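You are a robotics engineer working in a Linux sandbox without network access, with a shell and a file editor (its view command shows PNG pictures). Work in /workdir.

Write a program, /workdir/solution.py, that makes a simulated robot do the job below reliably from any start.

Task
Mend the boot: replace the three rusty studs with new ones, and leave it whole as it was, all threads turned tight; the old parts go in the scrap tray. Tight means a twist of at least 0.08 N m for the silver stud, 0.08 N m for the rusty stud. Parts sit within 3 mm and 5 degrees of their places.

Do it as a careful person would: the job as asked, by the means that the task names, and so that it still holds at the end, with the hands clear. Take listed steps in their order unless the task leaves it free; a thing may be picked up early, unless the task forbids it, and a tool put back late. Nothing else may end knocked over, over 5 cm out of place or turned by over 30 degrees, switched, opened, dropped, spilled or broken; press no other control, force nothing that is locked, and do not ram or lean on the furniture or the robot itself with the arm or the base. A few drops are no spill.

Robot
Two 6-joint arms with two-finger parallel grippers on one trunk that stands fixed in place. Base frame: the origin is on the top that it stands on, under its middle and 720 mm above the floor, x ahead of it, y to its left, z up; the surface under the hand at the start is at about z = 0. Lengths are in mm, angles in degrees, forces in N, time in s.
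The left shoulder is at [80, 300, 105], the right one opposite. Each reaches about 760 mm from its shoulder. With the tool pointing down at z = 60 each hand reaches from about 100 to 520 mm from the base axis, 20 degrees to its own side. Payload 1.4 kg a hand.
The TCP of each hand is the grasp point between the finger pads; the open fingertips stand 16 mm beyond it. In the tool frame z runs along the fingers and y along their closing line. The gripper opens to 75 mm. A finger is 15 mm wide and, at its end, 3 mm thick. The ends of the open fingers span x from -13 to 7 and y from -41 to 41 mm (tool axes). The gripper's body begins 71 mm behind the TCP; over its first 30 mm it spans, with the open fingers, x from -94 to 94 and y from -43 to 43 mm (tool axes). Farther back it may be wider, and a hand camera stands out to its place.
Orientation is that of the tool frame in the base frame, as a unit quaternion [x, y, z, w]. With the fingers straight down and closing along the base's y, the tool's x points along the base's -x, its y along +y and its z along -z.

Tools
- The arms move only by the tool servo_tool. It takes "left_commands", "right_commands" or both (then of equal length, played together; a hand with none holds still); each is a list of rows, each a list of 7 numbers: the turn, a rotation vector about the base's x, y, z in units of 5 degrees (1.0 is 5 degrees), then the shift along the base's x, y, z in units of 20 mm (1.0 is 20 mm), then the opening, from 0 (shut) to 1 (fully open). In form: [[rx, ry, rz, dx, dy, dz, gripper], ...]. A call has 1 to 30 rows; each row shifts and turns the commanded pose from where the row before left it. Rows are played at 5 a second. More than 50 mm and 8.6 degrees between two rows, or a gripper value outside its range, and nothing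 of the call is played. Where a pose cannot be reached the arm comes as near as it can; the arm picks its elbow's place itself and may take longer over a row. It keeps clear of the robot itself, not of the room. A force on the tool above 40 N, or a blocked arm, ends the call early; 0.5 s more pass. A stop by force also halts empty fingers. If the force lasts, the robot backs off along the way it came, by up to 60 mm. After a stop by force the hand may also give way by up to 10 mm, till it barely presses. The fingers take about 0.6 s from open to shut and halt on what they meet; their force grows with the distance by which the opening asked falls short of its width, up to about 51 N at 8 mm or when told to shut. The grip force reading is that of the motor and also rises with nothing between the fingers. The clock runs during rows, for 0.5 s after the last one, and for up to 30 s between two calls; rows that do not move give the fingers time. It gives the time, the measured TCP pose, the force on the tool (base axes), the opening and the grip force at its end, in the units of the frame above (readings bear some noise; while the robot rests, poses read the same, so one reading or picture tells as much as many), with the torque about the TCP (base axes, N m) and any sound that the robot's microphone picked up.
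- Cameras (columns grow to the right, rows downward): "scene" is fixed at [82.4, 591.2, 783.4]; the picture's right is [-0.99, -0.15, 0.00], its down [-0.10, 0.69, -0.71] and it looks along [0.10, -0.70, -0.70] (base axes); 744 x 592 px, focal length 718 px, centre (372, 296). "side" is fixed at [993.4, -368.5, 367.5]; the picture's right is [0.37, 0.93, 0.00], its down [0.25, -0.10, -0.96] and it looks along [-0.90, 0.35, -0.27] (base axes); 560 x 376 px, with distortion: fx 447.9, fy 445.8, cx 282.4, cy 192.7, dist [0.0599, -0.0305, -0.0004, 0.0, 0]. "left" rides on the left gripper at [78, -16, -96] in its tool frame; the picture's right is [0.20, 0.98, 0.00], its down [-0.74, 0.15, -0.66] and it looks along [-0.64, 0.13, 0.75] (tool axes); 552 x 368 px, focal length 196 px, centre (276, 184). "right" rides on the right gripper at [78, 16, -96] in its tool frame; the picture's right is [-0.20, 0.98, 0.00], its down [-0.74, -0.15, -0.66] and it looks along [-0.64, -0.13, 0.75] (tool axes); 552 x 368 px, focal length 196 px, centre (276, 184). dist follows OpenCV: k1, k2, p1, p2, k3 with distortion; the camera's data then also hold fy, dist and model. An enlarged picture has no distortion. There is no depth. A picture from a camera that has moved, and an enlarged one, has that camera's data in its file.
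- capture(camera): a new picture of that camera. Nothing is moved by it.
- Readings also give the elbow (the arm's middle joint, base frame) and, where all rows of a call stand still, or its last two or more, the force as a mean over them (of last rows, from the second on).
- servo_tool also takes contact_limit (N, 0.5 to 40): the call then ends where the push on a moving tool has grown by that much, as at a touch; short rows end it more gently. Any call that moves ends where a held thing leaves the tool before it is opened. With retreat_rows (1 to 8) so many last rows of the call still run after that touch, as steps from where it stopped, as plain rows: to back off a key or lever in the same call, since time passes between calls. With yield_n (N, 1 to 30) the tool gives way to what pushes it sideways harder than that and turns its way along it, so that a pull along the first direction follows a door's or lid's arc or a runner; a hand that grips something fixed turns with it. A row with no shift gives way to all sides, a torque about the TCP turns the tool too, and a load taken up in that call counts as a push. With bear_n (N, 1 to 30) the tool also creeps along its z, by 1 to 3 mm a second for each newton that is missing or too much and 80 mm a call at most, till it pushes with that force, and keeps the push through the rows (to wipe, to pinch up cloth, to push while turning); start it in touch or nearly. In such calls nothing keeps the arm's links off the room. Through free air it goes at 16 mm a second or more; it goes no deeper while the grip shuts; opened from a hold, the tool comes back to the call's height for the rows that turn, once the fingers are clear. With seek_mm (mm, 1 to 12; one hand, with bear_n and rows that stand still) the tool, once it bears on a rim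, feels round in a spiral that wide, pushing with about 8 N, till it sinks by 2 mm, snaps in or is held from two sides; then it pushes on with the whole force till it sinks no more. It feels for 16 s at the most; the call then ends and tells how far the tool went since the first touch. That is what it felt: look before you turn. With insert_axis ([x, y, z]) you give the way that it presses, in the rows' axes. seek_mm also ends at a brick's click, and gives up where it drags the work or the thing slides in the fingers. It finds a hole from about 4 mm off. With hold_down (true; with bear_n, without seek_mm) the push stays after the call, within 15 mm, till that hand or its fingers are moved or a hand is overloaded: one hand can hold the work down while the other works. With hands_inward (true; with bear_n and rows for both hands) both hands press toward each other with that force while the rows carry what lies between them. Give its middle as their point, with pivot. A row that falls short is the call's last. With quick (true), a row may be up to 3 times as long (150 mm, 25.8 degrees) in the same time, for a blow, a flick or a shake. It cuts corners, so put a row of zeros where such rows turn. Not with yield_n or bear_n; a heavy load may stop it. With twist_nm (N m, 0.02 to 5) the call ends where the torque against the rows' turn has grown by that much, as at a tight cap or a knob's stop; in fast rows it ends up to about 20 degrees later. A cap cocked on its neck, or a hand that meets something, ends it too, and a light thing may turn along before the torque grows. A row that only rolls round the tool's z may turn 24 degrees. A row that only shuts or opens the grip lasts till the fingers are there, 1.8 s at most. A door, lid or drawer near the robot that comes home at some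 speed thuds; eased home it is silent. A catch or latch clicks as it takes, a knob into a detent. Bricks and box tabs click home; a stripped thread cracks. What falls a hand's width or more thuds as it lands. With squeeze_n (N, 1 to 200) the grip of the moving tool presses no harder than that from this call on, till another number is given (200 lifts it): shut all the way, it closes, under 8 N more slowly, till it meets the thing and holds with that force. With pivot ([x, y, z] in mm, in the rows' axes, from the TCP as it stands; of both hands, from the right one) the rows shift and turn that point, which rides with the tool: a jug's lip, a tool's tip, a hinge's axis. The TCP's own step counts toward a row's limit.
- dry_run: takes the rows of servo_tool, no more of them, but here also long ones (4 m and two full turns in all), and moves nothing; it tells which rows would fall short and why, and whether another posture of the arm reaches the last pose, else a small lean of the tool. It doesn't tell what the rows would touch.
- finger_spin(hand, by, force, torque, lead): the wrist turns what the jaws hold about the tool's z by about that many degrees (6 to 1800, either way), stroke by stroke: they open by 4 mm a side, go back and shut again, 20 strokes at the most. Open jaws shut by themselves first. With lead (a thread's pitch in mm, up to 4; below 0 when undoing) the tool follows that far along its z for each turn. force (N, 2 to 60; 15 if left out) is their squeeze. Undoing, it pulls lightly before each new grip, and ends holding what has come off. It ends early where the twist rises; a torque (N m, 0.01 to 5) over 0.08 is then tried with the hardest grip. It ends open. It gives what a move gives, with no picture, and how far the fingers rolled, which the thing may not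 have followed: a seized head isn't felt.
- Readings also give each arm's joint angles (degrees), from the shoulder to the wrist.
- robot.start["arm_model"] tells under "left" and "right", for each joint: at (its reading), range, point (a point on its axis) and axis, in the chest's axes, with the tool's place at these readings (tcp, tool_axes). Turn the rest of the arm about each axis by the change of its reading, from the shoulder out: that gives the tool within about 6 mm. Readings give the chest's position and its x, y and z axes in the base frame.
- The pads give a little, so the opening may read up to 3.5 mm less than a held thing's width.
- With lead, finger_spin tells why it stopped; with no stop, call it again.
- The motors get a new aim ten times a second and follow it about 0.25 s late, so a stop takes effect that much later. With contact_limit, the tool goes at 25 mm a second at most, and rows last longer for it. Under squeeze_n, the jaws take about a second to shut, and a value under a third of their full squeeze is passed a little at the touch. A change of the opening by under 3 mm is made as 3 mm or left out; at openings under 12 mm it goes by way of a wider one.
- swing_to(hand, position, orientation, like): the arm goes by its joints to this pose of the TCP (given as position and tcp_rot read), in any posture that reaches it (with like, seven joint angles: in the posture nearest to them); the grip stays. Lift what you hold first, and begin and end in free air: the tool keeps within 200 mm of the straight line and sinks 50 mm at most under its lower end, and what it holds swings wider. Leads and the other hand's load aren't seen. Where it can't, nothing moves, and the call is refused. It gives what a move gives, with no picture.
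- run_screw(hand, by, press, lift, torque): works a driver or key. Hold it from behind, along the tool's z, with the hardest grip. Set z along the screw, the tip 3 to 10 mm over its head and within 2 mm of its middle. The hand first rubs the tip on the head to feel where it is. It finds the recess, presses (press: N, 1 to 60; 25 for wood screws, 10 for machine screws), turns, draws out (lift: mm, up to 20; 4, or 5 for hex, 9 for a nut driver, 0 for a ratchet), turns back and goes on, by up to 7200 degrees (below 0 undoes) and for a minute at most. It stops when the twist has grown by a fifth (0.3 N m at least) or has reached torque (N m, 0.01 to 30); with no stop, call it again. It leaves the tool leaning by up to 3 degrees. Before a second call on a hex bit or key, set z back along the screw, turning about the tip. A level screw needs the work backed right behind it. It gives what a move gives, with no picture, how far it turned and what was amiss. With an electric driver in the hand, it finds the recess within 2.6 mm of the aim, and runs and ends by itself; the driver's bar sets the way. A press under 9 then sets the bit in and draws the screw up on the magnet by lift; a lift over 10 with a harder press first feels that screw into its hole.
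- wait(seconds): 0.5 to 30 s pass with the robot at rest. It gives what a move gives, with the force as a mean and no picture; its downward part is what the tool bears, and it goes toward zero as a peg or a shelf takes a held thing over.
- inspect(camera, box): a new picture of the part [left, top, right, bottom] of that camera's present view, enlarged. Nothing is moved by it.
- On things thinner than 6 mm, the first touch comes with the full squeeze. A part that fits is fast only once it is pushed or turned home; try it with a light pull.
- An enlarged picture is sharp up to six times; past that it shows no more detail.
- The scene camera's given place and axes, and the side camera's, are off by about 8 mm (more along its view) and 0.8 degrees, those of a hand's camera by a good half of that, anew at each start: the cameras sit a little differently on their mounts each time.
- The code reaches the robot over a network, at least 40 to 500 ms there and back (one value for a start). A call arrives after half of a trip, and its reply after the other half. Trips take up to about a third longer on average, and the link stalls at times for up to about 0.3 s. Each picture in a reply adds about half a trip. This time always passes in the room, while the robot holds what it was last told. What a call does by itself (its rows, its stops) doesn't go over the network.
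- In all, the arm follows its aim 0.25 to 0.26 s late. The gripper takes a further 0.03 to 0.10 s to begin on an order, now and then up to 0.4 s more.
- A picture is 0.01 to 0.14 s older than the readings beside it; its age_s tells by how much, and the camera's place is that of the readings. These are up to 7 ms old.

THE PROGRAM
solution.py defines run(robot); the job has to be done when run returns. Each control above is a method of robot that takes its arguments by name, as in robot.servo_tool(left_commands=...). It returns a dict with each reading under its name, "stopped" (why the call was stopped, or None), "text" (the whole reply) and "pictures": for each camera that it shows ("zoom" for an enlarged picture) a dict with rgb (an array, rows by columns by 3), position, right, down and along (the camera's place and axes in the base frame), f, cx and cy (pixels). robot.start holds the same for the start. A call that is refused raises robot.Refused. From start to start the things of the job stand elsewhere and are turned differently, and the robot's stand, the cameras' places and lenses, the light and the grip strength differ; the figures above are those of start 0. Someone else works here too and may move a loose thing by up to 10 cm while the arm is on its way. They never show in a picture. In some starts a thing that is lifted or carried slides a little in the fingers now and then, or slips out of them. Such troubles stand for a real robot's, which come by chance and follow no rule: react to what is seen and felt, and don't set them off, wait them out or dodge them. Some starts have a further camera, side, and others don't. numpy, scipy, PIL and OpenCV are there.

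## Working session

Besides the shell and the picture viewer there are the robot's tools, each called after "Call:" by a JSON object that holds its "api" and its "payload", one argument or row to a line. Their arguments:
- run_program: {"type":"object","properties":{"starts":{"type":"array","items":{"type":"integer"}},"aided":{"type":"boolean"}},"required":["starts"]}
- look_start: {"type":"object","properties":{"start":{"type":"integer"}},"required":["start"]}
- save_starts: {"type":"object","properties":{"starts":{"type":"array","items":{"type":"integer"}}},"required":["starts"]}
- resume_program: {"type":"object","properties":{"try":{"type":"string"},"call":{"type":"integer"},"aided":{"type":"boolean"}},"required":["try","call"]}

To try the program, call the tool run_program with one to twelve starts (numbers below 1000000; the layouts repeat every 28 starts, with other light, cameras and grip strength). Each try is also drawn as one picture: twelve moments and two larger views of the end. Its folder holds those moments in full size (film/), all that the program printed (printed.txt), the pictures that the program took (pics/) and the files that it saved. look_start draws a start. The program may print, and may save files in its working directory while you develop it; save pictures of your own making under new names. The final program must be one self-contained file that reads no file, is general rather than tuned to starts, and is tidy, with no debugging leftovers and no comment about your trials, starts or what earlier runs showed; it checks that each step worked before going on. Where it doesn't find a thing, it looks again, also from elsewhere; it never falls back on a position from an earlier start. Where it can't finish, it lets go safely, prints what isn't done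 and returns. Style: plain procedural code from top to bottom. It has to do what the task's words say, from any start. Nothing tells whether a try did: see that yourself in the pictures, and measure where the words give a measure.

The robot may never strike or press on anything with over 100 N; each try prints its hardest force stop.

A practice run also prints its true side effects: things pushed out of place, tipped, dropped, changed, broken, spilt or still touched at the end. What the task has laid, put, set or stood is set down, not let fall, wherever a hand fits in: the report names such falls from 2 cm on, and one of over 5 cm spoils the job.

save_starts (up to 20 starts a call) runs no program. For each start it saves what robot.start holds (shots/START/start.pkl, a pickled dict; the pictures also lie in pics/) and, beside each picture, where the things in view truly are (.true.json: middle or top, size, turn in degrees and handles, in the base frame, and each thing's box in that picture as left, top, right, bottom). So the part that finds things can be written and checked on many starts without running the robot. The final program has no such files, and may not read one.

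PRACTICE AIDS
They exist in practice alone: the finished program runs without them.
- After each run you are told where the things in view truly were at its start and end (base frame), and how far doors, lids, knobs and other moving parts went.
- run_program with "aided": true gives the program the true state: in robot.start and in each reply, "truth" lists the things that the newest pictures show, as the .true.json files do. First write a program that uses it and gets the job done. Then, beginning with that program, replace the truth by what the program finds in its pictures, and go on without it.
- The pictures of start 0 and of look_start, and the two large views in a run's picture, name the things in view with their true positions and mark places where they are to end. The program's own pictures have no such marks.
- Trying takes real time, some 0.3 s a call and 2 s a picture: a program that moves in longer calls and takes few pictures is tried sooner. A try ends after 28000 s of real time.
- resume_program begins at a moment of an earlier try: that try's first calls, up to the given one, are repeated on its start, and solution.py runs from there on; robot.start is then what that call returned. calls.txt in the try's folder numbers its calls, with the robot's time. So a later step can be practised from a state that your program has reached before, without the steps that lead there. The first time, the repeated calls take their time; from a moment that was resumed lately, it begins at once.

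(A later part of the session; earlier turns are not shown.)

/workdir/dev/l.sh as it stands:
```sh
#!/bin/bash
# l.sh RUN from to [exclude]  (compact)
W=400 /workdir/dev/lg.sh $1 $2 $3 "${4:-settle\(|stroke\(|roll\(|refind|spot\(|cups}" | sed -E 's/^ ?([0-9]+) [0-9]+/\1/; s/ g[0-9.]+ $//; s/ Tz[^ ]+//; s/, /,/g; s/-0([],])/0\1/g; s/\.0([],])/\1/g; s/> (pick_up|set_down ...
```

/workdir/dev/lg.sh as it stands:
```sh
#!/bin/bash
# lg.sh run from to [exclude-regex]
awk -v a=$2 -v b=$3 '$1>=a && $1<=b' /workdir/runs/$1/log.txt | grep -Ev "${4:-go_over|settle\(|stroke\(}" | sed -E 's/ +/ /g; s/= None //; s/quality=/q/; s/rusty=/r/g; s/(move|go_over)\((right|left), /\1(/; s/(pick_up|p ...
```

```bash
cd /workdir; W=190 dev/l.sh 027_start76 555 610 "ODD|refind|spot\(|roll\(|stroke\(|cups|settle|TRUE none|go_over|move\(.*w18" | cut -c1-180 | awk 'NR<=45'; sed -n '545,556p' runs/027_start76/calls.txt | cut -c1-250; ls runs/027_start76
```

```text
560 lying_stud = {p=[266.2,-278.9,27.3] R=<y-234 z[-0.58,0.81,-0.03]> q0.52 high=0.65 rFalse} TRUE silver [267,-275,27] yaw-143.0 tilt90 z[18,35] 
563 lying_stud = {p=[265.5,-277.8,26.9] R=<y-233 z[-0.6,0.8,-0.02]> q0.50 high=0.32 rFalse} TRUE silver [267,-275,27] yaw-143.0 tilt90 z[18,35] 
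563 < find_loose = {p=[265.5,-277.8,26.9] R=<y-233 z[-0.6,0.8,-0.02]> q0.50 high=0.32 rFalse drift=[0,0,0.3]} 
563 > pick_up
563 plan_grip = ([263.4,-275,38.7],<y-53 z[0.12,-0.17,-0.98]>,31) 
566 lying_stud = {p=[264.3,-279.7,25.2] R=<y-233 z[-0.6,0.8,-0.04]> q0.64 high=-1.45 rFalse} TRUE silver [267,-275,27] yaw-143.0 tilt90 z[18,35] 
566 plan_grip = ([262.2,-276.9,36.9],<y-53 z[0.12,-0.17,-0.98]>,31) 
567 move([262.2,-276.9,56.9],<y-53 z[0.12,-0.17,-0.98]>) -> r [262.6,-276.4,56.6] <y-53 z[0.12,-0.16,-0.98]> F[-0.4,0.9,1] w31.5
568 lying_stud = {p=[263.8,-280.2,24.9] R=<y-233 z[-0.6,0.8,-0.05]> q0.67 high=-1.79 rFalse} TRUE silver [267,-275,27] yaw-143.0 tilt90 z[18,35] 
568 plan_grip = ([261.7,-277.4,36.6],<y-53 z[0.12,-0.17,-0.98]>,31) 
570 move([261.7,-277.4,50.6],<y-53 z[0.12,-0.17,-0.98]>) -> r [261.3,-277.6,50.6] <y-54 z[0.12,-0.17,-0.98]> F[1.5,0.1,0.3] w31.5
571 move([261.7,-277.4,36.6],<y-53 z[0.12,-0.17,-0.98]>) -> r [260.8,-276.6,35.6] <y-53 z[0.12,-0.17,-0.98]> F[0.2,-0.2,0.5] w31.5
572 shut(right,25) = 18.20 -> r [260.5,-277.9,34.7] <y-53 z[0.12,-0.17,-0.98]> F[0.5,0.2,2.7] w18.2
574 measure_held() = pic ([-1.4,0.1,10.7],<y-180 z[0.98,-0.01,-0.18]>) world ([262.3,-280.5,48],<y-233 z[-0.61,0.8,-0.02]>)TRUE silver [266,-275,50] yaw-143.0 tilt90 z[41,58] 
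574 plan_standing(3) 
574 > lay_down()
577 measure_held() = pic ([-1.4,0.1,10.6],<y-180 z[0.98,-0.01,-0.18]>) world ([198.7,-325.8,170.6],<y-190 z[-0.99,0.17,0.04]>)TRUE silver [200,-323,172] yaw-99.0 tilt86 z[163,182] 
577 plan_laying(list13,([241.1,-625.8,13],[98.6,-546.3,13],[95.6,-516.3,13],[410.6,-64.8,13],[226.1,-313.8,13],[241.1,-556.8,13],[311.6,-550.8,13])) = ([259.1,-231.2,37.1],<y-30 z[
578 > set_down
586 move([259,-231.3,60.8],<y-30 z[0.11,-0.06,-0.99]>) -> r [258.3,-231.6,60.9] <y-30 z[0.12,-0.06,-0.99]> F[-0.1,-0.6,-0.9] w29.3
586 < set_down = ([261.5,-232.4,24.8],<y-210 z[-0.87,0.49,0.05]>) 
587 lying_stud = {p=[261.8,-232,25.8] R=<y-211 z[-0.86,0.51,-0.05]> q0.70 high=-0.91 rFalse} TRUE silver [265,-228,27] yaw-119.0 tilt90 z[18,35] 
587 < lay_down = {p=[261.8,-232,25.8] R=<y-211 z[-0.86,0.51,-0.05]> rFalse laid=True q0.70 high=-0.91 drift=[0,0,-0.9]} 
587 > pick_up
587 plan_grip = ([253.4,-227,33.8],<y-211 z[0.62,-0.37,-0.69]>,31.00) 
590 lying_stud = {p=[262.2,-235.8,25.5] R=<y-209 z[-0.87,0.49,-0.05]> q0.61 high=-1.21 rFalse} TRUE silver [265,-228,27] yaw-119.0 tilt90 z[18,35] 
590 plan_grip = ([253.7,-231.1,33.5],<y-209 z[0.63,-0.35,-0.69]>,31.00) 
591 move([253.7,-231.1,53.5],<y-209 z[0.63,-0.35,-0.69]>) -> r [253.2,-231.4,52.9] <y-209 z[0.62,-0.35,-0.7]> F[0.1,1.3,0.8] w29.3
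592 lying_stud = {p=[261.6,-236.8,25.8] R=<y-209 z[-0.87,0.48,-0.06]> q0.60 high=-0.96 rFalse} TRUE silver [265,-228,27] yaw-119.0 tilt90 z[18,35] 
592 plan_grip = ([253.1,-232.2,33.7],<y-209 z[0.63,-0.35,-0.69]>,31.00) 
594 move([253.1,-232.2,47.7],<y-209 z[0.63,-0.35,-0.69]>) -> r [253.5,-231.3,49.6] <y-209 z[0.63,-0.35,-0.69]> F[-1,-1.9,1.9] w29.3
597 STOP stopped in row 4 (right hand): the arm was blocked; the commanded pose is now the measured one
597 PRINT put_in: stopped in row 4 (right hand): the arm was blocked; the commanded pose is now the measured one
597 > put_in(3)
597 > find_loose()
603 lying_stud = {p=[224.9,-312.4,17.6] R=<y-26 z[0.9,-0.44,0.01]> q0.65 high=1.07 rFalse} TRUE silver [229,-312,17] yaw65.0 tilt90 z[8,25] 
606 lying_stud = {p=[225,-312.9,18] R=<y-26 z[0.9,-0.43,0.01]> q0.64 high=1.46 rFalse} TRUE silver [229,-312,17] yaw65.0 tilt90 z[8,25] 
606 < find_loose = {p=[225,-312.9,18] R=<y-26 z[0.9,-0.43,0.01]> q0.64 high=1.46 rFalse drift=[0,0,1.5]} 
606 > pick_up
606 plan_grip = ([228.4,-313.3,29.9],<y4 z[-0.21,-0.02,-0.98]>,35) 
609 lying_stud = {p=[220.1,-313.8,16.3] R=<y-26 z[0.9,-0.44,0.01]> q0.68 high=7.71 rFalse} TRUE silver [229,-312,17] yaw65.0 tilt90 z[8,25] 
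609 PRINT put_in: there is no room to grip a stud
609 > put_in(3)
609 > find_loose()
545 860.1 s servo_tool
546 860.2 s inspect
547 861.5 s servo_tool
548 861.6 s inspect
549 862.8 s servo_tool
550 863.6 s servo_tool
551 864.5 s servo_tool
552 865.9 s servo_tool
553 867.1 s servo_tool
554 868.3 s servo_tool
555 872.4 s servo_tool
556 872.5 s capture
calls.txt
film
film.png
log.txt
pics
pk
printed.txt
solution.py
st
```

```bash
cd /workdir && wc -l src/*.py
```

```text
  274 src/a_arm.py
  197 src/b_edges.py
  104 src/c_models.py
  194 src/d_sight.py
  136 src/e_ways.py
  213 src/f_finding.py
  163 src/g_turning.py
  279 src/h_carrying.py
  117 src/i_job.py
 1677 total
```

```bash
cd /workdir && cat src/a_arm.py src/b_edges.py src/c_models.py
```

```text
import functools

import cv2
import numpy as np
from scipy.optimize import least_squares
from scipy.spatial.transform import Rotation

STATE = {}
ARM = {'left': {'slots': np.arange(12)}, 'right': {'slots': np.arange(12, 24)}}


class Trouble(Exception):
    """A step didn't work and has to be begun again."""


# ---------------------------------------------------------------- geometry

UP = np.array([0.0, 0.0, 1.0])
DOWN = np.diag([-1.0, 1.0, -1.0])


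def unit(v):
    v = np.asarray(v, float)
    return v / (np.linalg.norm(v) + 1e-12)


def rot(degrees):
    """Rotation matrix of a rotation vector."""
    return cv2.Rodrigues(np.radians(np.asarray(degrees, float)))[0]


def rotvec(R):
    return Rotation.from_matrix(R).as_rotvec(degrees=True)


def spin(yaw):
    return rot([0, 0, yaw])


def facing(yaw, lean=0.0):
    """Tool axes with the camera looking toward yaw, and the fingers leaning that way from straight down."""
    return spin(yaw) @ rot([0, -lean, 0]) @ DOWN


def heading(v):
    return float(np.degrees(np.arctan2(v[1], v[0])))


def wrap(angle, period=360):
    return (angle + period / 2) % period - period / 2


def turn_onto(a, b):
    """The least rotation that takes the direction a to b."""
    axis = np.cross(unit(a), unit(b))
    return rot(unit(axis) * np.degrees(np.arctan2(np.linalg.norm(axis), unit(a) @ unit(b))))


# ---------------------------------------------------------------- arms

JOINTS = [0, 1, 3, 4, 5, 6]
PLAY = np.array([0.28, 0.65, 0.6, 0.58, 0.47, 0.4])     # degrees by which friction makes each joint trail its aim


def call(name, **arguments):
    try:
        reply = getattr(STATE['robot'], name)(**arguments)
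    except STATE['robot'].Refused as refusal:
        raise Trouble(f'{name} was refused: {refusal}') from None
    if 'time' in reply:
        STATE['reading'] = reply
    return reply


def reading(hand, name):
    return STATE['reading'][f'{hand}_{name}']


def read_pose(hand):
    return np.array(reading(hand, 'position')), Rotation.from_quat(reading(hand, 'tcp_rot')).as_matrix()


def set_up_arm(hand):
    start = STATE['reading']
    model = {key: np.array(value, float) for key, value in start['arm_model'][hand].items()}
    ARM[hand].update(model=model, chest=np.array(start['chest position']), limits=model['range'][JOINTS] + [1.2, -1.2],
                     aim=read_pose(hand), sag=np.zeros(6), opening=1.0,
                     offsets=np.zeros(6), shift=np.zeros(3), twist=np.eye(3), parked=False)
    ARM[hand]['sighted at'] = joints(hand)


def forward(hand, q):
    """Tool pose and Jacobian (per degree) at the joint angles q."""
    model = ARM[hand]['model']
    R, t, axes, points = np.eye(3), ARM[hand]['chest'], np.zeros((6, 3)), np.zeros((6, 3))
    for i, j in enumerate(JOINTS):
        axes[i], points[i] = R @ unit(model['axis'][j]), R @ model['point'][j] + t
        T = rot(axes[i] * (q[i] - model['at'][j]))
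        R, t = T @ R, T @ (t - points[i]) + points[i]
    p = R @ model['tcp'] + t
    return p, R @ model['tool_axes'].T, np.vstack([np.radians(np.cross(axes, p - points)).T, axes.T])


def inverse(hand, p, R, q):
    """Joint angles near q for a tool pose; NaN where there are none."""
    q = np.array(q, float)
    for _ in range(30):
        p_now, R_now, J = forward(hand, q)
        error = np.r_[p - p_now, rotvec(R @ R_now.T)]
        if np.abs(error).max() < 0.01:
            return q
        step = np.linalg.solve(J.T @ J + 1e-4 * np.eye(6), J.T @ error)
        q += step * min(1.0, 25 / np.abs(step).max())
    return np.full(6, np.nan)


def joints(hand):
    q = np.array(reading(hand, 'joint angles'))[JOINTS]
    fine = inverse(hand, *read_pose(hand), q)
    return fine if np.abs(fine - q).max() < 1 else q


def tool(hand, q=None):
    """Where the tool is believed to be truly: the readings with the corrections found by sight."""
    arm = ARM[hand]
    p, R, _ = forward(hand, (joints(hand) if q is None else q) + arm['offsets'])
    return p + arm['shift'], arm['twist'] @ R


def posture(hand, p, R):
    """Rough joint angles for a tool pose."""
    turn = bearing(hand, p + R @ [-44, 0, -170])
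    pitch, swing, roll = Rotation.from_matrix(spin(-turn) @ R @ DOWN).as_euler('YXZ', degrees=True)
    mirror = ARM[hand]['model']['axis'][0][2]
    return np.array([mirror * turn, 10, 105, 65 + pitch, 90 - mirror * swing, -mirror * roll])


def solve(hand, p, R, near=None):
    """Joint readings at which the tool truly has this pose."""
    arm = ARM[hand]
    near = posture(hand, p, R) if near is None else near
    return inverse(hand, p - arm['shift'], arm['twist'].T @ R, near + arm['offsets']) - arm['offsets']


def reaching(hand, p, R, near=None):
    """Joint readings for a pose. Where the joints' limits forbid it, the tool turns away by as little as will do."""
    def misfit(q):
        p_now, R_now = tool(hand, q)
        return np.r_[p_now - p, 0.1 * rotvec(R_now @ R.T)]

    near = posture(hand, p, R) if near is None else near
    exact, limits = solve(hand, p, R, near), (ARM[hand]['limits'] + [0.5, -0.5]).T
    if leeway(hand, exact) > 0.5:
        return exact
    nearest = least_squares(misfit, np.clip(near, *limits), bounds=limits, method='dogbox', x_scale=10.0, ftol=1e-5, xtol=1e-5)
    if np.linalg.norm(nearest.fun[:3]) > 15:
        raise Trouble('a place is out of reach')
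    return nearest.x


def leeway(hand, q):
    """Degrees left to the nearest joint limit."""
    limits = ARM[hand]['limits']
    return -180.0 if np.isnan(q).any() else min((q - limits[:, 0]).min(), (limits[:, 1] - q).min())


def bearing(hand, p):
    return heading(p - ARM[hand]['model']['point'][0])


def send(hand, aims, rest=0, **options):
    """Plays the poses in aims as rows. Tells whether the twist that was watched for ended them."""
    arm = ARM[hand]
    aims = list(aims) + [aims[-1]] * rest
    for first in range(0, len(aims), 30):
        rows = []
        for p, R in aims[first:first + 30]:
            row = np.r_[rotvec(R @ arm['aim'][1].T) / 5, (p - arm['aim'][0]) / 20, arm['opening']]
            rows.append(np.round(row, 5).tolist())
            arm['aim'] = p, R
        reply = call('servo_tool', **{f'{hand}_commands': rows}, **options)
        if reply['stopped'] or 'now the measured' in reply['text']:
            arm['aim'] = read_pose(hand)
        elif 'out of reach' in reply['text']:
            arm['aim'] = read_pose(hand)
            call('swing_to', hand=hand, position=reading(hand, 'position'), orientation=reading(hand, 'tcp_rot'), like=reading(hand, 'joint angles'))
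            raise Trouble(f'the {hand} hand could not go where it was sent')
        if reply['stopped']:
            if 'twist_nm' in options and 'torque grew' in reply['stopped']:
                return True
            raise Trouble(reply['stopped'])
    return False


def follow(hand, path, speed=30.0, rate=7.5, free=True, share=0.9, **options):
    """Takes the joints along a path, each led by its play so that friction doesn't bend the way."""
    arm, start = ARM[hand], joints(hand)
    limits = arm['limits']
    aims, before, lead = [arm['aim']], start, np.zeros(6)
    if rate > 8:
        options['quick'] = True
    for q in path:
        lead = np.where(np.abs(q - before) > 0.04, share * PLAY * np.sign(q - before), 0.7 * lead)
        p, R, _ = forward(hand, np.clip(q + lead + arm['sag'], *limits.T))
        p0, R0 = aims[-1]
        turn = rotvec(R @ R0.T)
        parts = int(max(np.linalg.norm(p - p0) / (speed + 12), np.linalg.norm(turn) / (rate + 3 if rate > 8 else 8.5))) + 1
        aims += [(p0 + (p - p0) * i / parts, rot(turn * i / parts) @ R0) for i in range(1, parts + 1)]
        before = q
    stopped = send(hand, aims[1:], **options)
    if free and not stopped:
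        now = joints(hand)
        lag = inverse(hand, *arm['aim'], now) - now
        if not np.isnan(lag).any():
            moved = (np.abs(now - start) > 0.25) & (np.abs(lead) == share * PLAY)
            sag = np.where(moved, 0.6 * arm['sag'] + 0.4 * (lag - lead / share), arm['sag'])
            arm['sag'] = np.clip(np.clip(sag, lag - PLAY, lag + PLAY), -1.2, 1.2)
    return stopped


def line(hand, p, R, speed=30.0, rate=7.0, start=None):
    """Joint path for a straight way to a pose."""
    q = joints(hand) if start is None else start
    p0, R0 = tool(hand, q)
    turn = rotvec(R @ R0.T)
    count = int(max(np.linalg.norm(p - p0) / speed, np.linalg.norm(turn) / rate)) + 1
    path = []
    for i in range(1, count + 1):
        q = reaching(hand, p0 + (p - p0) * i / count, rot(turn * i / count) @ R0, q)
        path.append(q)
    return path


def move(hand, p, R, speed=30.0, rate=7.0, **options):
    follow(hand, line(hand, p, R, speed, rate), speed, rate, **options)


def between(hand, start, goal):
    """Joint path on which all joints move together."""
    poses = [forward(hand, start + (goal - start) * t) for t in np.linspace(0, 1, 21)]
    pace = max(max(np.linalg.norm(b[0] - a[0]) / 30, np.linalg.norm(rotvec(b[1] @ a[1].T)) / 12)
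               for a, b in zip(poses, poses[1:]))
    return list(np.linspace(start, goal, int(20 * pace) + 2)[1:])


def settle(hand, p, R, point, within, tries):
    """Brings a point of the tool (tool axes) to p, with the tool about at R, by small steps of as few joints as will do."""
    for _ in range(tries):
        q = joints(hand)
        p_now, R_now = tool(hand, q)
        error = np.r_[p - p_now - R_now @ point, rotvec(R @ R_now.T)]
        if np.linalg.norm(error[:3]) < within and np.linalg.norm(error[3:]) < 2.5:
            return
        J = forward(hand, q)[2]
        J[:3] += np.radians(np.cross(J[3:].T, R_now @ point)).T
        weight = np.array([1, 1, 1, 0.25, 0.25, 0.25])
        used = np.ones(6, bool)
        for _ in range(3):
            A = J * used * weight[:, None]
            step = np.linalg.solve(A.T @ A + 0.01 * np.eye(6), A.T @ (error * weight))
            used &= np.abs(step) > 0.07
        follow(hand, [q + 0.8 * step * used], share=0.7)


def open_to(hand, width):
    ARM[hand]['opening'] = min(1.0, width / 75)
    send(hand, [ARM[hand]['aim']], rest=1)


def shut(hand, squeeze):
    """Shuts the fingers and returns the width that they reach."""
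    ARM[hand]['opening'] = 0.0
    send(hand, [ARM[hand]['aim']], rest=2, squeeze_n=squeeze)
    return reading(hand, 'grip_width')

# ---------------------------------------------------------------- fitting models to pictures
# A model is a function of the eye's place that gives the visible edges, as rows of point and tangent.


def along_line(corners, step, closed=False, trim=0.0):
    """Evenly spaced edge rows along a polyline."""
    corners = np.asarray(corners, float)
    sides = np.diff(np.vstack([corners, corners[:1]]) if closed else corners, axis=0)
    lengths = np.linalg.norm(sides, axis=1)
    keep = lengths > 1e-6
    sides, lengths, corners = sides[keep], lengths[keep], corners[:len(keep)][keep]
    marks = np.r_[0, np.cumsum(lengths)]
    count = max(1, round((marks[-1] - 2 * trim) / step))
    s = trim + (np.arange(count) + 0.5) * (marks[-1] - 2 * trim) / count
    i = np.clip(np.searchsorted(marks, s) - 1, 0, len(lengths) - 1)
    tangents = sides[i] / lengths[i, None]
    return np.c_[corners[i] + tangents * (s - marks[i])[:, None], tangents]


def ring(centre, radius, count):
    a = np.arange(count) * 2 * np.pi / count
    outward = np.c_[np.cos(a), np.sin(a), np.zeros(count)]
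    return np.c_[centre + radius * outward, np.cross(UP, outward)]


def outline(profile, eye, step):
    """Silhouette of a convex turned body with the profile (radius, height)."""
    view = unit(eye - UP * profile[:, 1].mean())
    across = unit(np.cross(view, [0.013, 0.007, 1]))
    a = (np.arange(48)[:, None] + 0.5) * np.pi / 24
    normal = np.cos(a) * across + np.sin(a) * np.cross(view, across) + view * 0.8 * profile[:, 0].max() / np.linalg.norm(eye)
    radial = np.hypot(normal[:, :1], normal[:, 1:2]) + 1e-9
    k = np.argmax(radial * profile[:, 0] + normal[:, 2:] * profile[:, 1], axis=1)
    return along_line(np.c_[normal[:, :2] / radial * profile[k, :1], profile[k, 1]], step, True)


def unhidden(edges, eye, inside, depth=28.0):
    """The edges whose line of sight doesn't pass through the solid that inside tells."""
    rays = eye - edges[:, :3]
    rays /= np.linalg.norm(rays, axis=1)[:, None]
    samples = edges[:, None, :3] + np.geomspace(0.7, depth, 14)[:, None] * rays[:, None]
    return edges[~inside(samples).any(axis=1)]


def placed(edges, p, R):
    return np.c_[edges[:, :3] @ R.T + p, edges[:, 3:] @ R.T]


def project(picture, points):
    d = (np.asarray(points, float) - picture['eye']) @ picture['axes']
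    return picture['centre'] + picture['f'] * d[..., :2] / np.maximum(d[..., 2:], 1.0)


def on_level(picture, pixels, z):
    """Where the rays through these pixels meet the height z."""
    pixels = np.asarray(pixels, float)
    rays = np.concatenate([(pixels - picture['centre']) / picture['f'], np.ones(pixels.shape[:-1] + (1,))], -1) @ picture['axes'].T
    return picture['eye'] + rays * (z - picture['eye'][2]) / np.minimum(rays[..., 2:], -1e-3)


def in_view(picture, points, margin=3):
    """Which points show in the picture, clear of its border and of the hand."""
    height, width = picture['hidden'].shape
    u, v = np.moveaxis(project(picture, points), -1, 0)
    inside = (u > margin) & (u < width - margin) & (v > margin) & (v < height - margin)
    return inside & (picture['hidden'][np.clip(v, 0, height - 1).astype(int), np.clip(u, 0, width - 1).astype(int)] == 0)


def visible(picture, model, p, R):
    edges = placed(model((picture['eye'] - p) @ R), p, R)
    return edges[in_view(picture, edges[:, :3])]


def edge_normals(picture, edges):
    pixels = project(picture, edges[:, :3])
    tangents = project(picture, edges[:, :3] + 0.1 * edges[:, 3:]) - pixels
    tangents /= np.linalg.norm(tangents, axis=1)[:, None] + 1e-9
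    return pixels, np.c_[-tangents[:, 1], tangents[:, 0]]


def contrast(picture, pixels, normals, blur=0.9):
    """Contrast across edges with these normals at the pixels (edges by samples by 2)."""
    key = ('gradient', round(blur, 1))
    if key not in picture:
        smooth = cv2.GaussianBlur(np.sqrt(picture['rgb'].astype(np.float32) + 6) * 10, (0, 0), key[1])
        picture[key] = [cv2.Sobel(smooth, cv2.CV_32F, dx, 1 - dx, scale=0.125) for dx in (1, 0)]
    at = (pixels - 0.5).astype(np.float32)
    gx, gy = (cv2.remap(g, at, None, cv2.INTER_LINEAR) for g in picture[key])
    nx, ny = normals.astype(np.float32).T[:, :, None, None]
    across, along = gx * nx + gy * ny, gy * nx - gx * ny
    across, along = (np.sqrt(np.einsum('ijk,ijk->ij', g, g) / 3) for g in (across, along))
    return np.maximum(across - 0.7 * along, 0)


def match_edges(picture, edges, reach):
    """For each edge: its pixel, normal, distance to the best edge within reach and that edge's weight."""
    pixels, normals = edge_normals(picture, edges)
    s = np.arange(-reach, reach + 0.1, 0.5)
    g = contrast(picture, pixels[:, None] + s[:, None] * normals[:, None], normals)
    peak = np.zeros(g.shape, bool)
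    peak[:, 1:-1] = (g[:, 1:-1] >= g[:, :-2]) & (g[:, 1:-1] > g[:, 2:])
    merit = peak * g / (g + 2.5) * np.exp(-0.5 * (s / (0.7 * reach)) ** 2)
    k, i = np.clip(merit.argmax(axis=1), 1, len(s) - 2), np.arange(len(edges))
    a, b, c = g[i, k - 1], g[i, k], g[i, k + 1]
    distance = s[k] + 0.5 * np.clip((a - c) / (2 * (a - 2 * b + c) - 1e-6), -1, 1)
    return pixels, normals, distance, np.where(merit.max(axis=1) > 0, b ** 2 / (b ** 2 + 1), 0)


def fit(pictures, model, p, R, reaches, doubt=(30, 30, 30, 10, 10, 10), prior=None, axes=np.eye(3)):
    """Refines a model's pose. Returns it with the share of edges found and the information matrix."""
    p0, R0 = prior or (p, R)
    stiffness = np.asarray(doubt, float) ** -2
    for reach in reaches:
        rows = []
        for picture in pictures:
            edges = visible(picture, model, p, R)
            if len(edges) < 8:
                continue
            pixels, normals, distance, weight = match_edges(picture, edges, reach)
            depth = (edges[:, :3] - picture['eye']) @ picture['axes'][:, 2:]
            slope = np.c_[picture['f'] * normals, -(normals * (pixels - picture['centre'])).sum(axis=1)] @ picture['axes'].T / depth
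            rows.append(np.c_[slope @ axes, np.radians(np.cross(edges[:, :3] - p, slope)) @ axes, distance, weight])
        if not rows:
            return p, R, 0.0, np.zeros((6, 6))
        rows = np.vstack(rows)
        J, distance, weight = rows[:, :6], rows[:, 6], rows[:, 7]
        back = np.r_[(p0 - p) @ axes, rotvec(R0 @ R.T) @ axes]
        step, scale = np.zeros(6), max(0.6, 0.3 * reach)
        for _ in range(5):
            w = weight / (1 + ((distance - J @ step) / scale) ** 2) ** 2 / (2 * scale) ** 2
            information = J.T @ (J * w[:, None])
            step = np.linalg.solve(information + np.diag(stiffness), J.T @ (w * distance) + back * stiffness)
        p, R = p + axes @ step[:3], rot(axes @ step[3:]) @ R
    return p, R, float(np.mean(weight * np.exp(-0.5 * ((distance - J @ step) / 0.8) ** 2))), information


def grid(axes, spans, steps):
    ticks = [np.arange(-int(span / step), int(span / step) + 1) * step for span, step in zip(spans, steps)]
    return np.stack([t.ravel() for t in np.meshgrid(*ticks)], axis=1) @ np.asarray(axes)


def best_shift(picture, edges, shifts, blur):
    """The shift under which the edges meet most contrast, and its score."""
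    if len(edges) < 8:
        return np.zeros(3), 0.0
    normals, scores = edge_normals(picture, edges)[1], []
    for part in np.array_split(shifts, len(shifts) // 4000 + 1):
        points = edges[:, None, :3] + part
        g = contrast(picture, project(picture, points), normals, blur) * blur
        scores.append(np.where(in_view(picture, points), g / (g + 2.5), 0.1).mean(axis=0))
    scores = np.concatenate(scores)
    return shifts[scores.argmax()], float(scores.max())


def top_view(picture, middle, span, step):
    """The picture laid flat at the height of middle: the cells' places, their colours and whether they are seen."""
    x, y = np.meshgrid(*[np.arange(-span, span, step)] * 2)
    places = middle + np.dstack([x, y, 0 * x])
    rgb = cv2.GaussianBlur(picture['rgb'], (0, 0), max(0.3, 0.3 * step * picture['f'] / np.linalg.norm(picture['eye'] - middle)))
    return places, cv2.remap(rgb, (project(picture, places) - 0.5).astype(np.float32), None, cv2.INTER_LINEAR), in_view(picture, places)


def search(picture, model, middle, turns, span, step):
    """For each of the turns, the score and the place, level with middle, at which a model suits a picture best."""
    eye = picture['eye'] - middle
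    figures = []
    for R in turns:
        edges = placed(model(eye @ R), 0, R)
        edges = edges[np.abs(edges[:, 2]) * span < 4 * step * eye[2]]
        a, b = (eye[:2] + (ends - eye)[:, :2] * eye[2] / (eye[2] - ends[:, 2:]) for ends in (edges[:, :3], edges[:, :3] + 0.1 * edges[:, 3:]))
        figures.append((np.rint(a / step).astype(int), 2 * np.arctan2(*(b - a).T)))
    half = max(np.abs(cells).max() for cells, _ in figures)
    places, colours, seen = top_view(picture, middle, span + half * step, step)
    gx, gy = (cv2.Sobel(np.sqrt(colours.astype(np.float32) + 6) * 10, cv2.CV_32F, dx, 1 - dx, scale=0.125) for dx in (1, 0))
    field = np.dstack([(gx * gx - gy * gy).mean(axis=2), (2 * gx * gy).mean(axis=2)])
    size = np.linalg.norm(field, axis=2)
    sharp = cv2.morphologyEx(np.sqrt(size), cv2.MORPH_TOPHAT, np.ones((5, 5)))
    field = cv2.GaussianBlur(field * (seen * sharp / (sharp + 1.5) / (size + 1e-6))[..., None], (0, 0), 1.0)
    found = []
    for R, (cells, angles) in zip(turns, figures):
        kernel = np.zeros((2 * half + 1, 2 * half + 1, 2), np.float32)
        np.add.at(kernel, tuple(cells.T[::-1] + half), np.c_[np.cos(angles), -np.sin(angles)] / len(cells))
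        _, score, _, (x, y) = cv2.minMaxLoc(cv2.matchTemplate(field, kernel, cv2.TM_CCORR))
        found.append((score, places[y + half, x + half], R))
    return sorted(found, key=lambda pose: -pose[0])


def locate(picture, model, middle, turns, span, step, doubt, heights=(0,), count=4):
    """Searches a picture for a model and fits it. Returns its pose and the share of all its edges that are found."""
    best = middle, turns[0], 0.0
    for height in heights:
        for _, p, R in search(picture, model, middle + UP * height, turns, span, step)[:count]:
            p, R, quality, _ = fit([picture], model, p, R, [8, 6, 4, 3, 2, 2], doubt)
            quality *= np.sqrt(in_view(picture, placed(model((picture['eye'] - p) @ R), p, R)[:, :3]).mean())
            best = max(best, (p, R, quality), key=lambda pose: pose[2])
    return best

# ---------------------------------------------------------------- shapes
# Stud axes: the origin is in the hexagon's middle, z runs to the dome and x to a corner.

HEX_RADIUS, HEX_HALF, TIP = 17 / np.sqrt(3), 4.5, 10.5
DOME = np.array([[7.95, 4.5], [6.1, 11.0], [5.8, 11.9], [4.95, 12.75], [3.6, 13.45], [1.9, 13.9], [0.0, 14.05]])
CORNERS = [spin(a) @ [HEX_RADIUS, 0, -HEX_HALF] for a in range(0, 361, 60)]
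FLATS = np.array([spin(a)[:, 0] for a in (30, 90, 150)])
HEX_EDGES = np.vstack([along_line(ends, 1.5, trim=0.6) for a, b in zip(CORNERS, CORNERS[1:])
                       for ends in ([a, b], [a + 2 * HEX_HALF * UP, b + 2 * HEX_HALF * UP], [a, a + 2 * HEX_HALF * UP])])
PROFILE = np.vstack([[[2.5, -TIP], [8.5, -HEX_HALF], [8.5, HEX_HALF]], DOME])
BALL = np.array([unit(v) for v in grid(np.eye(3), [1] * 3, [1] * 3)])

# Boot axes: the origin is in the middle of the sole's face, x runs to the toe and z up.
SOLE_HEIGHT, BOSS_RADIUS, BOSS_HEIGHT, INSERT_RADIUS = 107.0, 10.75, 7.0, 4.5
LAST_HALF, LAST_HEIGHT = np.array([133, 56]), 20.0      # of the plate that the boot stands on
SEATS = np.array([[x, side * y, BOSS_HEIGHT] for x, y in ((-98.2, 21.4), (24.4, 29.85), (81.2, 25.9)) for side in (-1, 1)])
WORN = 3                # how many of the seats hold rusty studs
SOLE = np.array([[-131.9, 3.0], [-127.9, 19.5], [-117.6, 30.2], [-105, 33.6], [-93, 35.4], [-60, 34.5], [-30, 34.5], [-21, 35.2],
                 [0, 39.5], [25, 45.35], [59, 46.7], [81, 43.75], [100, 37.2], [111.5, 30.3], [127.3, 14.0], [131.9, 3.0]])
SOLE_RIM = np.c_[np.vstack([SOLE * [1, -1], SOLE[::-1]]), np.zeros(2 * len(SOLE))]
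STRIPE = [[-70.2, -4.75, 1.1], [103.8, -4.75, 1.1], [103.8, 4.75, 1.1], [-70.2, 4.75, 1.1]]
BOOT_EDGES = np.vstack([along_line(SOLE_RIM, 3, True), along_line(SOLE_RIM - 5.8 * UP, 3, True), along_line(STRIPE, 2.5, True)]
                       + [ring(seat - UP * drop, BOSS_RADIUS, 30) for seat in SEATS for drop in (0, BOSS_HEIGHT)])

# Board, tray and cup: the origin is in the middle of the top face or rim.
BOARD_HEIGHT, BOARD_HALF, RACK_HEIGHT, RACK_HALF, RACK_MIDDLE = 8.0, np.array([100, 110]), 10.0, np.array([75, 16]), np.array([0, -72])
TRAY_DEPTH, TRAY_HALF = 18.0, np.array([75, 55])
CUP_HEIGHT, CUP_RADIUS, CUP_FOOT = 95.0, 38.0, 32.0


def extent(axis, direction):
    """How far a stud with this axis reaches from its middle in a direction."""
    along = np.clip(axis @ direction, -1, 1)
    return (PROFILE @ [np.sqrt(1 - along ** 2), along]).max()


def in_stud(points):
    radius, z = np.hypot(points[..., 0], points[..., 1]), points[..., 2]
    hexagon = (np.abs(points @ FLATS.T).max(axis=-1) < 8.42) & (np.abs(z) < HEX_HALF - 0.08)
    dome = (z > 0) & (radius < np.interp(z, DOME[:, 1], DOME[:, 0]) - 0.25)
    return hexagon | dome | ((z > 0.1 - TIP) & (z < 0) & (radius < 2.3))


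def stud_model(eye):
    shank = np.array([[2.5, -HEX_HALF], [2.5, -TIP]])
    return unhidden(np.vstack([HEX_EDGES, outline(DOME, eye, 1.5), outline(shank, eye, 1.2)]), eye, in_stud)


def boot_model(eye):
    """The sole with its bosses, the brass inserts of empty seats and the domes of the studs that are known to sit tight."""
    seated = SEATS[[state in ('rusty', 'silver', 'unknown') for state in STATE['seats']]]

    def inside(points):
        solid = (points[..., 2] < -0.05) & (np.abs(points[..., 1]) < np.interp(points[..., 0], *SOLE.T, left=-1, right=-1) - 0.1)
        for seat, state in zip(SEATS, STATE['seats']):
            top = -0.05 if state == 'empty' else 15
            solid |= (np.hypot(points[..., 0] - seat[0], points[..., 1] - seat[1]) < BOSS_RADIUS - 0.15 - 0.25 * np.maximum(points[..., 2] - seat[2], 0)) & (points[..., 2] < seat[2] + top)
        return solid

    domes = [placed(outline(DOME, eye - seat, 1.5), seat, np.eye(3)) for seat in seated + HEX_HALF * UP]
    inserts = [ring(seat, INSERT_RADIUS, 16) for seat, state in zip(SEATS, STATE['seats']) if state == 'empty']
    return unhidden(np.vstack([BOOT_EDGES] + domes + inserts), eye, inside, 40)


def box_edges(eye, middle, half, top, bottom, trim=2.0):
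    """The top edges of an upright box, and its bottom edges on the sides that face the eye."""
    corners = middle + half * np.array([[-1, -1], [1, -1], [1, 1], [-1, 1], [-1, -1]])
    upper = np.vstack([along_line(np.c_[[a, b], [top, top]], 3, trim=trim) for a, b in zip(corners, corners[1:])])
    facing = (np.cross(upper[:, 3:], UP) * (eye - upper[:, :3])).sum(axis=1) > 0.15 * abs(eye[2])
    return np.vstack([upper, placed(upper[facing], UP * (bottom - top), np.eye(3))])


def rack_model(eye):
    holes = [ring(np.r_[RACK_MIDDLE + [x, 0], RACK_HEIGHT], 3, 12) for x in (-50, 0, 50)]
    return np.vstack([box_edges(eye, RACK_MIDDLE, RACK_HALF, RACK_HEIGHT, 0)] + holes)


def board_model(eye):
    return np.vstack([box_edges(eye, 0, BOARD_HALF, 0, -BOARD_HEIGHT), rack_model(eye)])


def tray_model(eye):
    return box_edges(eye, 0, TRAY_HALF, 0, -TRAY_DEPTH - 4, 14)


def cup_model(eye):
    return np.vstack([ring(np.zeros(3), CUP_RADIUS, 60), outline(np.array([[CUP_FOOT, -CUP_HEIGHT], [CUP_RADIUS, 0]]), eye, 4)])


def finger_edges(width):
    lines = np.array([[[6, 3.0, 15], [6, 7.7, -11]], [[6, 7.7, -11], [6, 12.2, -22]], [[6, 0.5, 16], [6, 2.6, 16]],
                      [[5, 0, 16], [-5, 0, 16]], [[-7, 0, 14.9], [-30.6, 0.8, -12]]]) + [0, width / 2, 0]
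    return np.vstack([along_line(ends * [1, side, 1], 1.0) for ends in lines for side in (-1, 1)])


def hand_solids(width):
    """Convex parts that cover the fingers and the gripper's front, in tool axes."""
    tip = [(6.5, 16.5, 3.3), (-7, 16.5, 3.3), (6.5, -11, 8.2), (-31, -11, 8.2)]
    root = [(6.5, -11, 8.2), (-31, -11, 8.2), (8, -70, 36), (-56, -40, 20), (-95, -60, 25)]
    fingers = [np.array([[x, side * (width / 2 + y), z] for x, z, thick in part for y in (0, thick)])
               for part in (tip, root) for side in (-1, 1)]
    return fingers + [np.array([[x, y, z] for x in (-95, 9) for y in (-50, 50) for z in (-66, -100)])]
```

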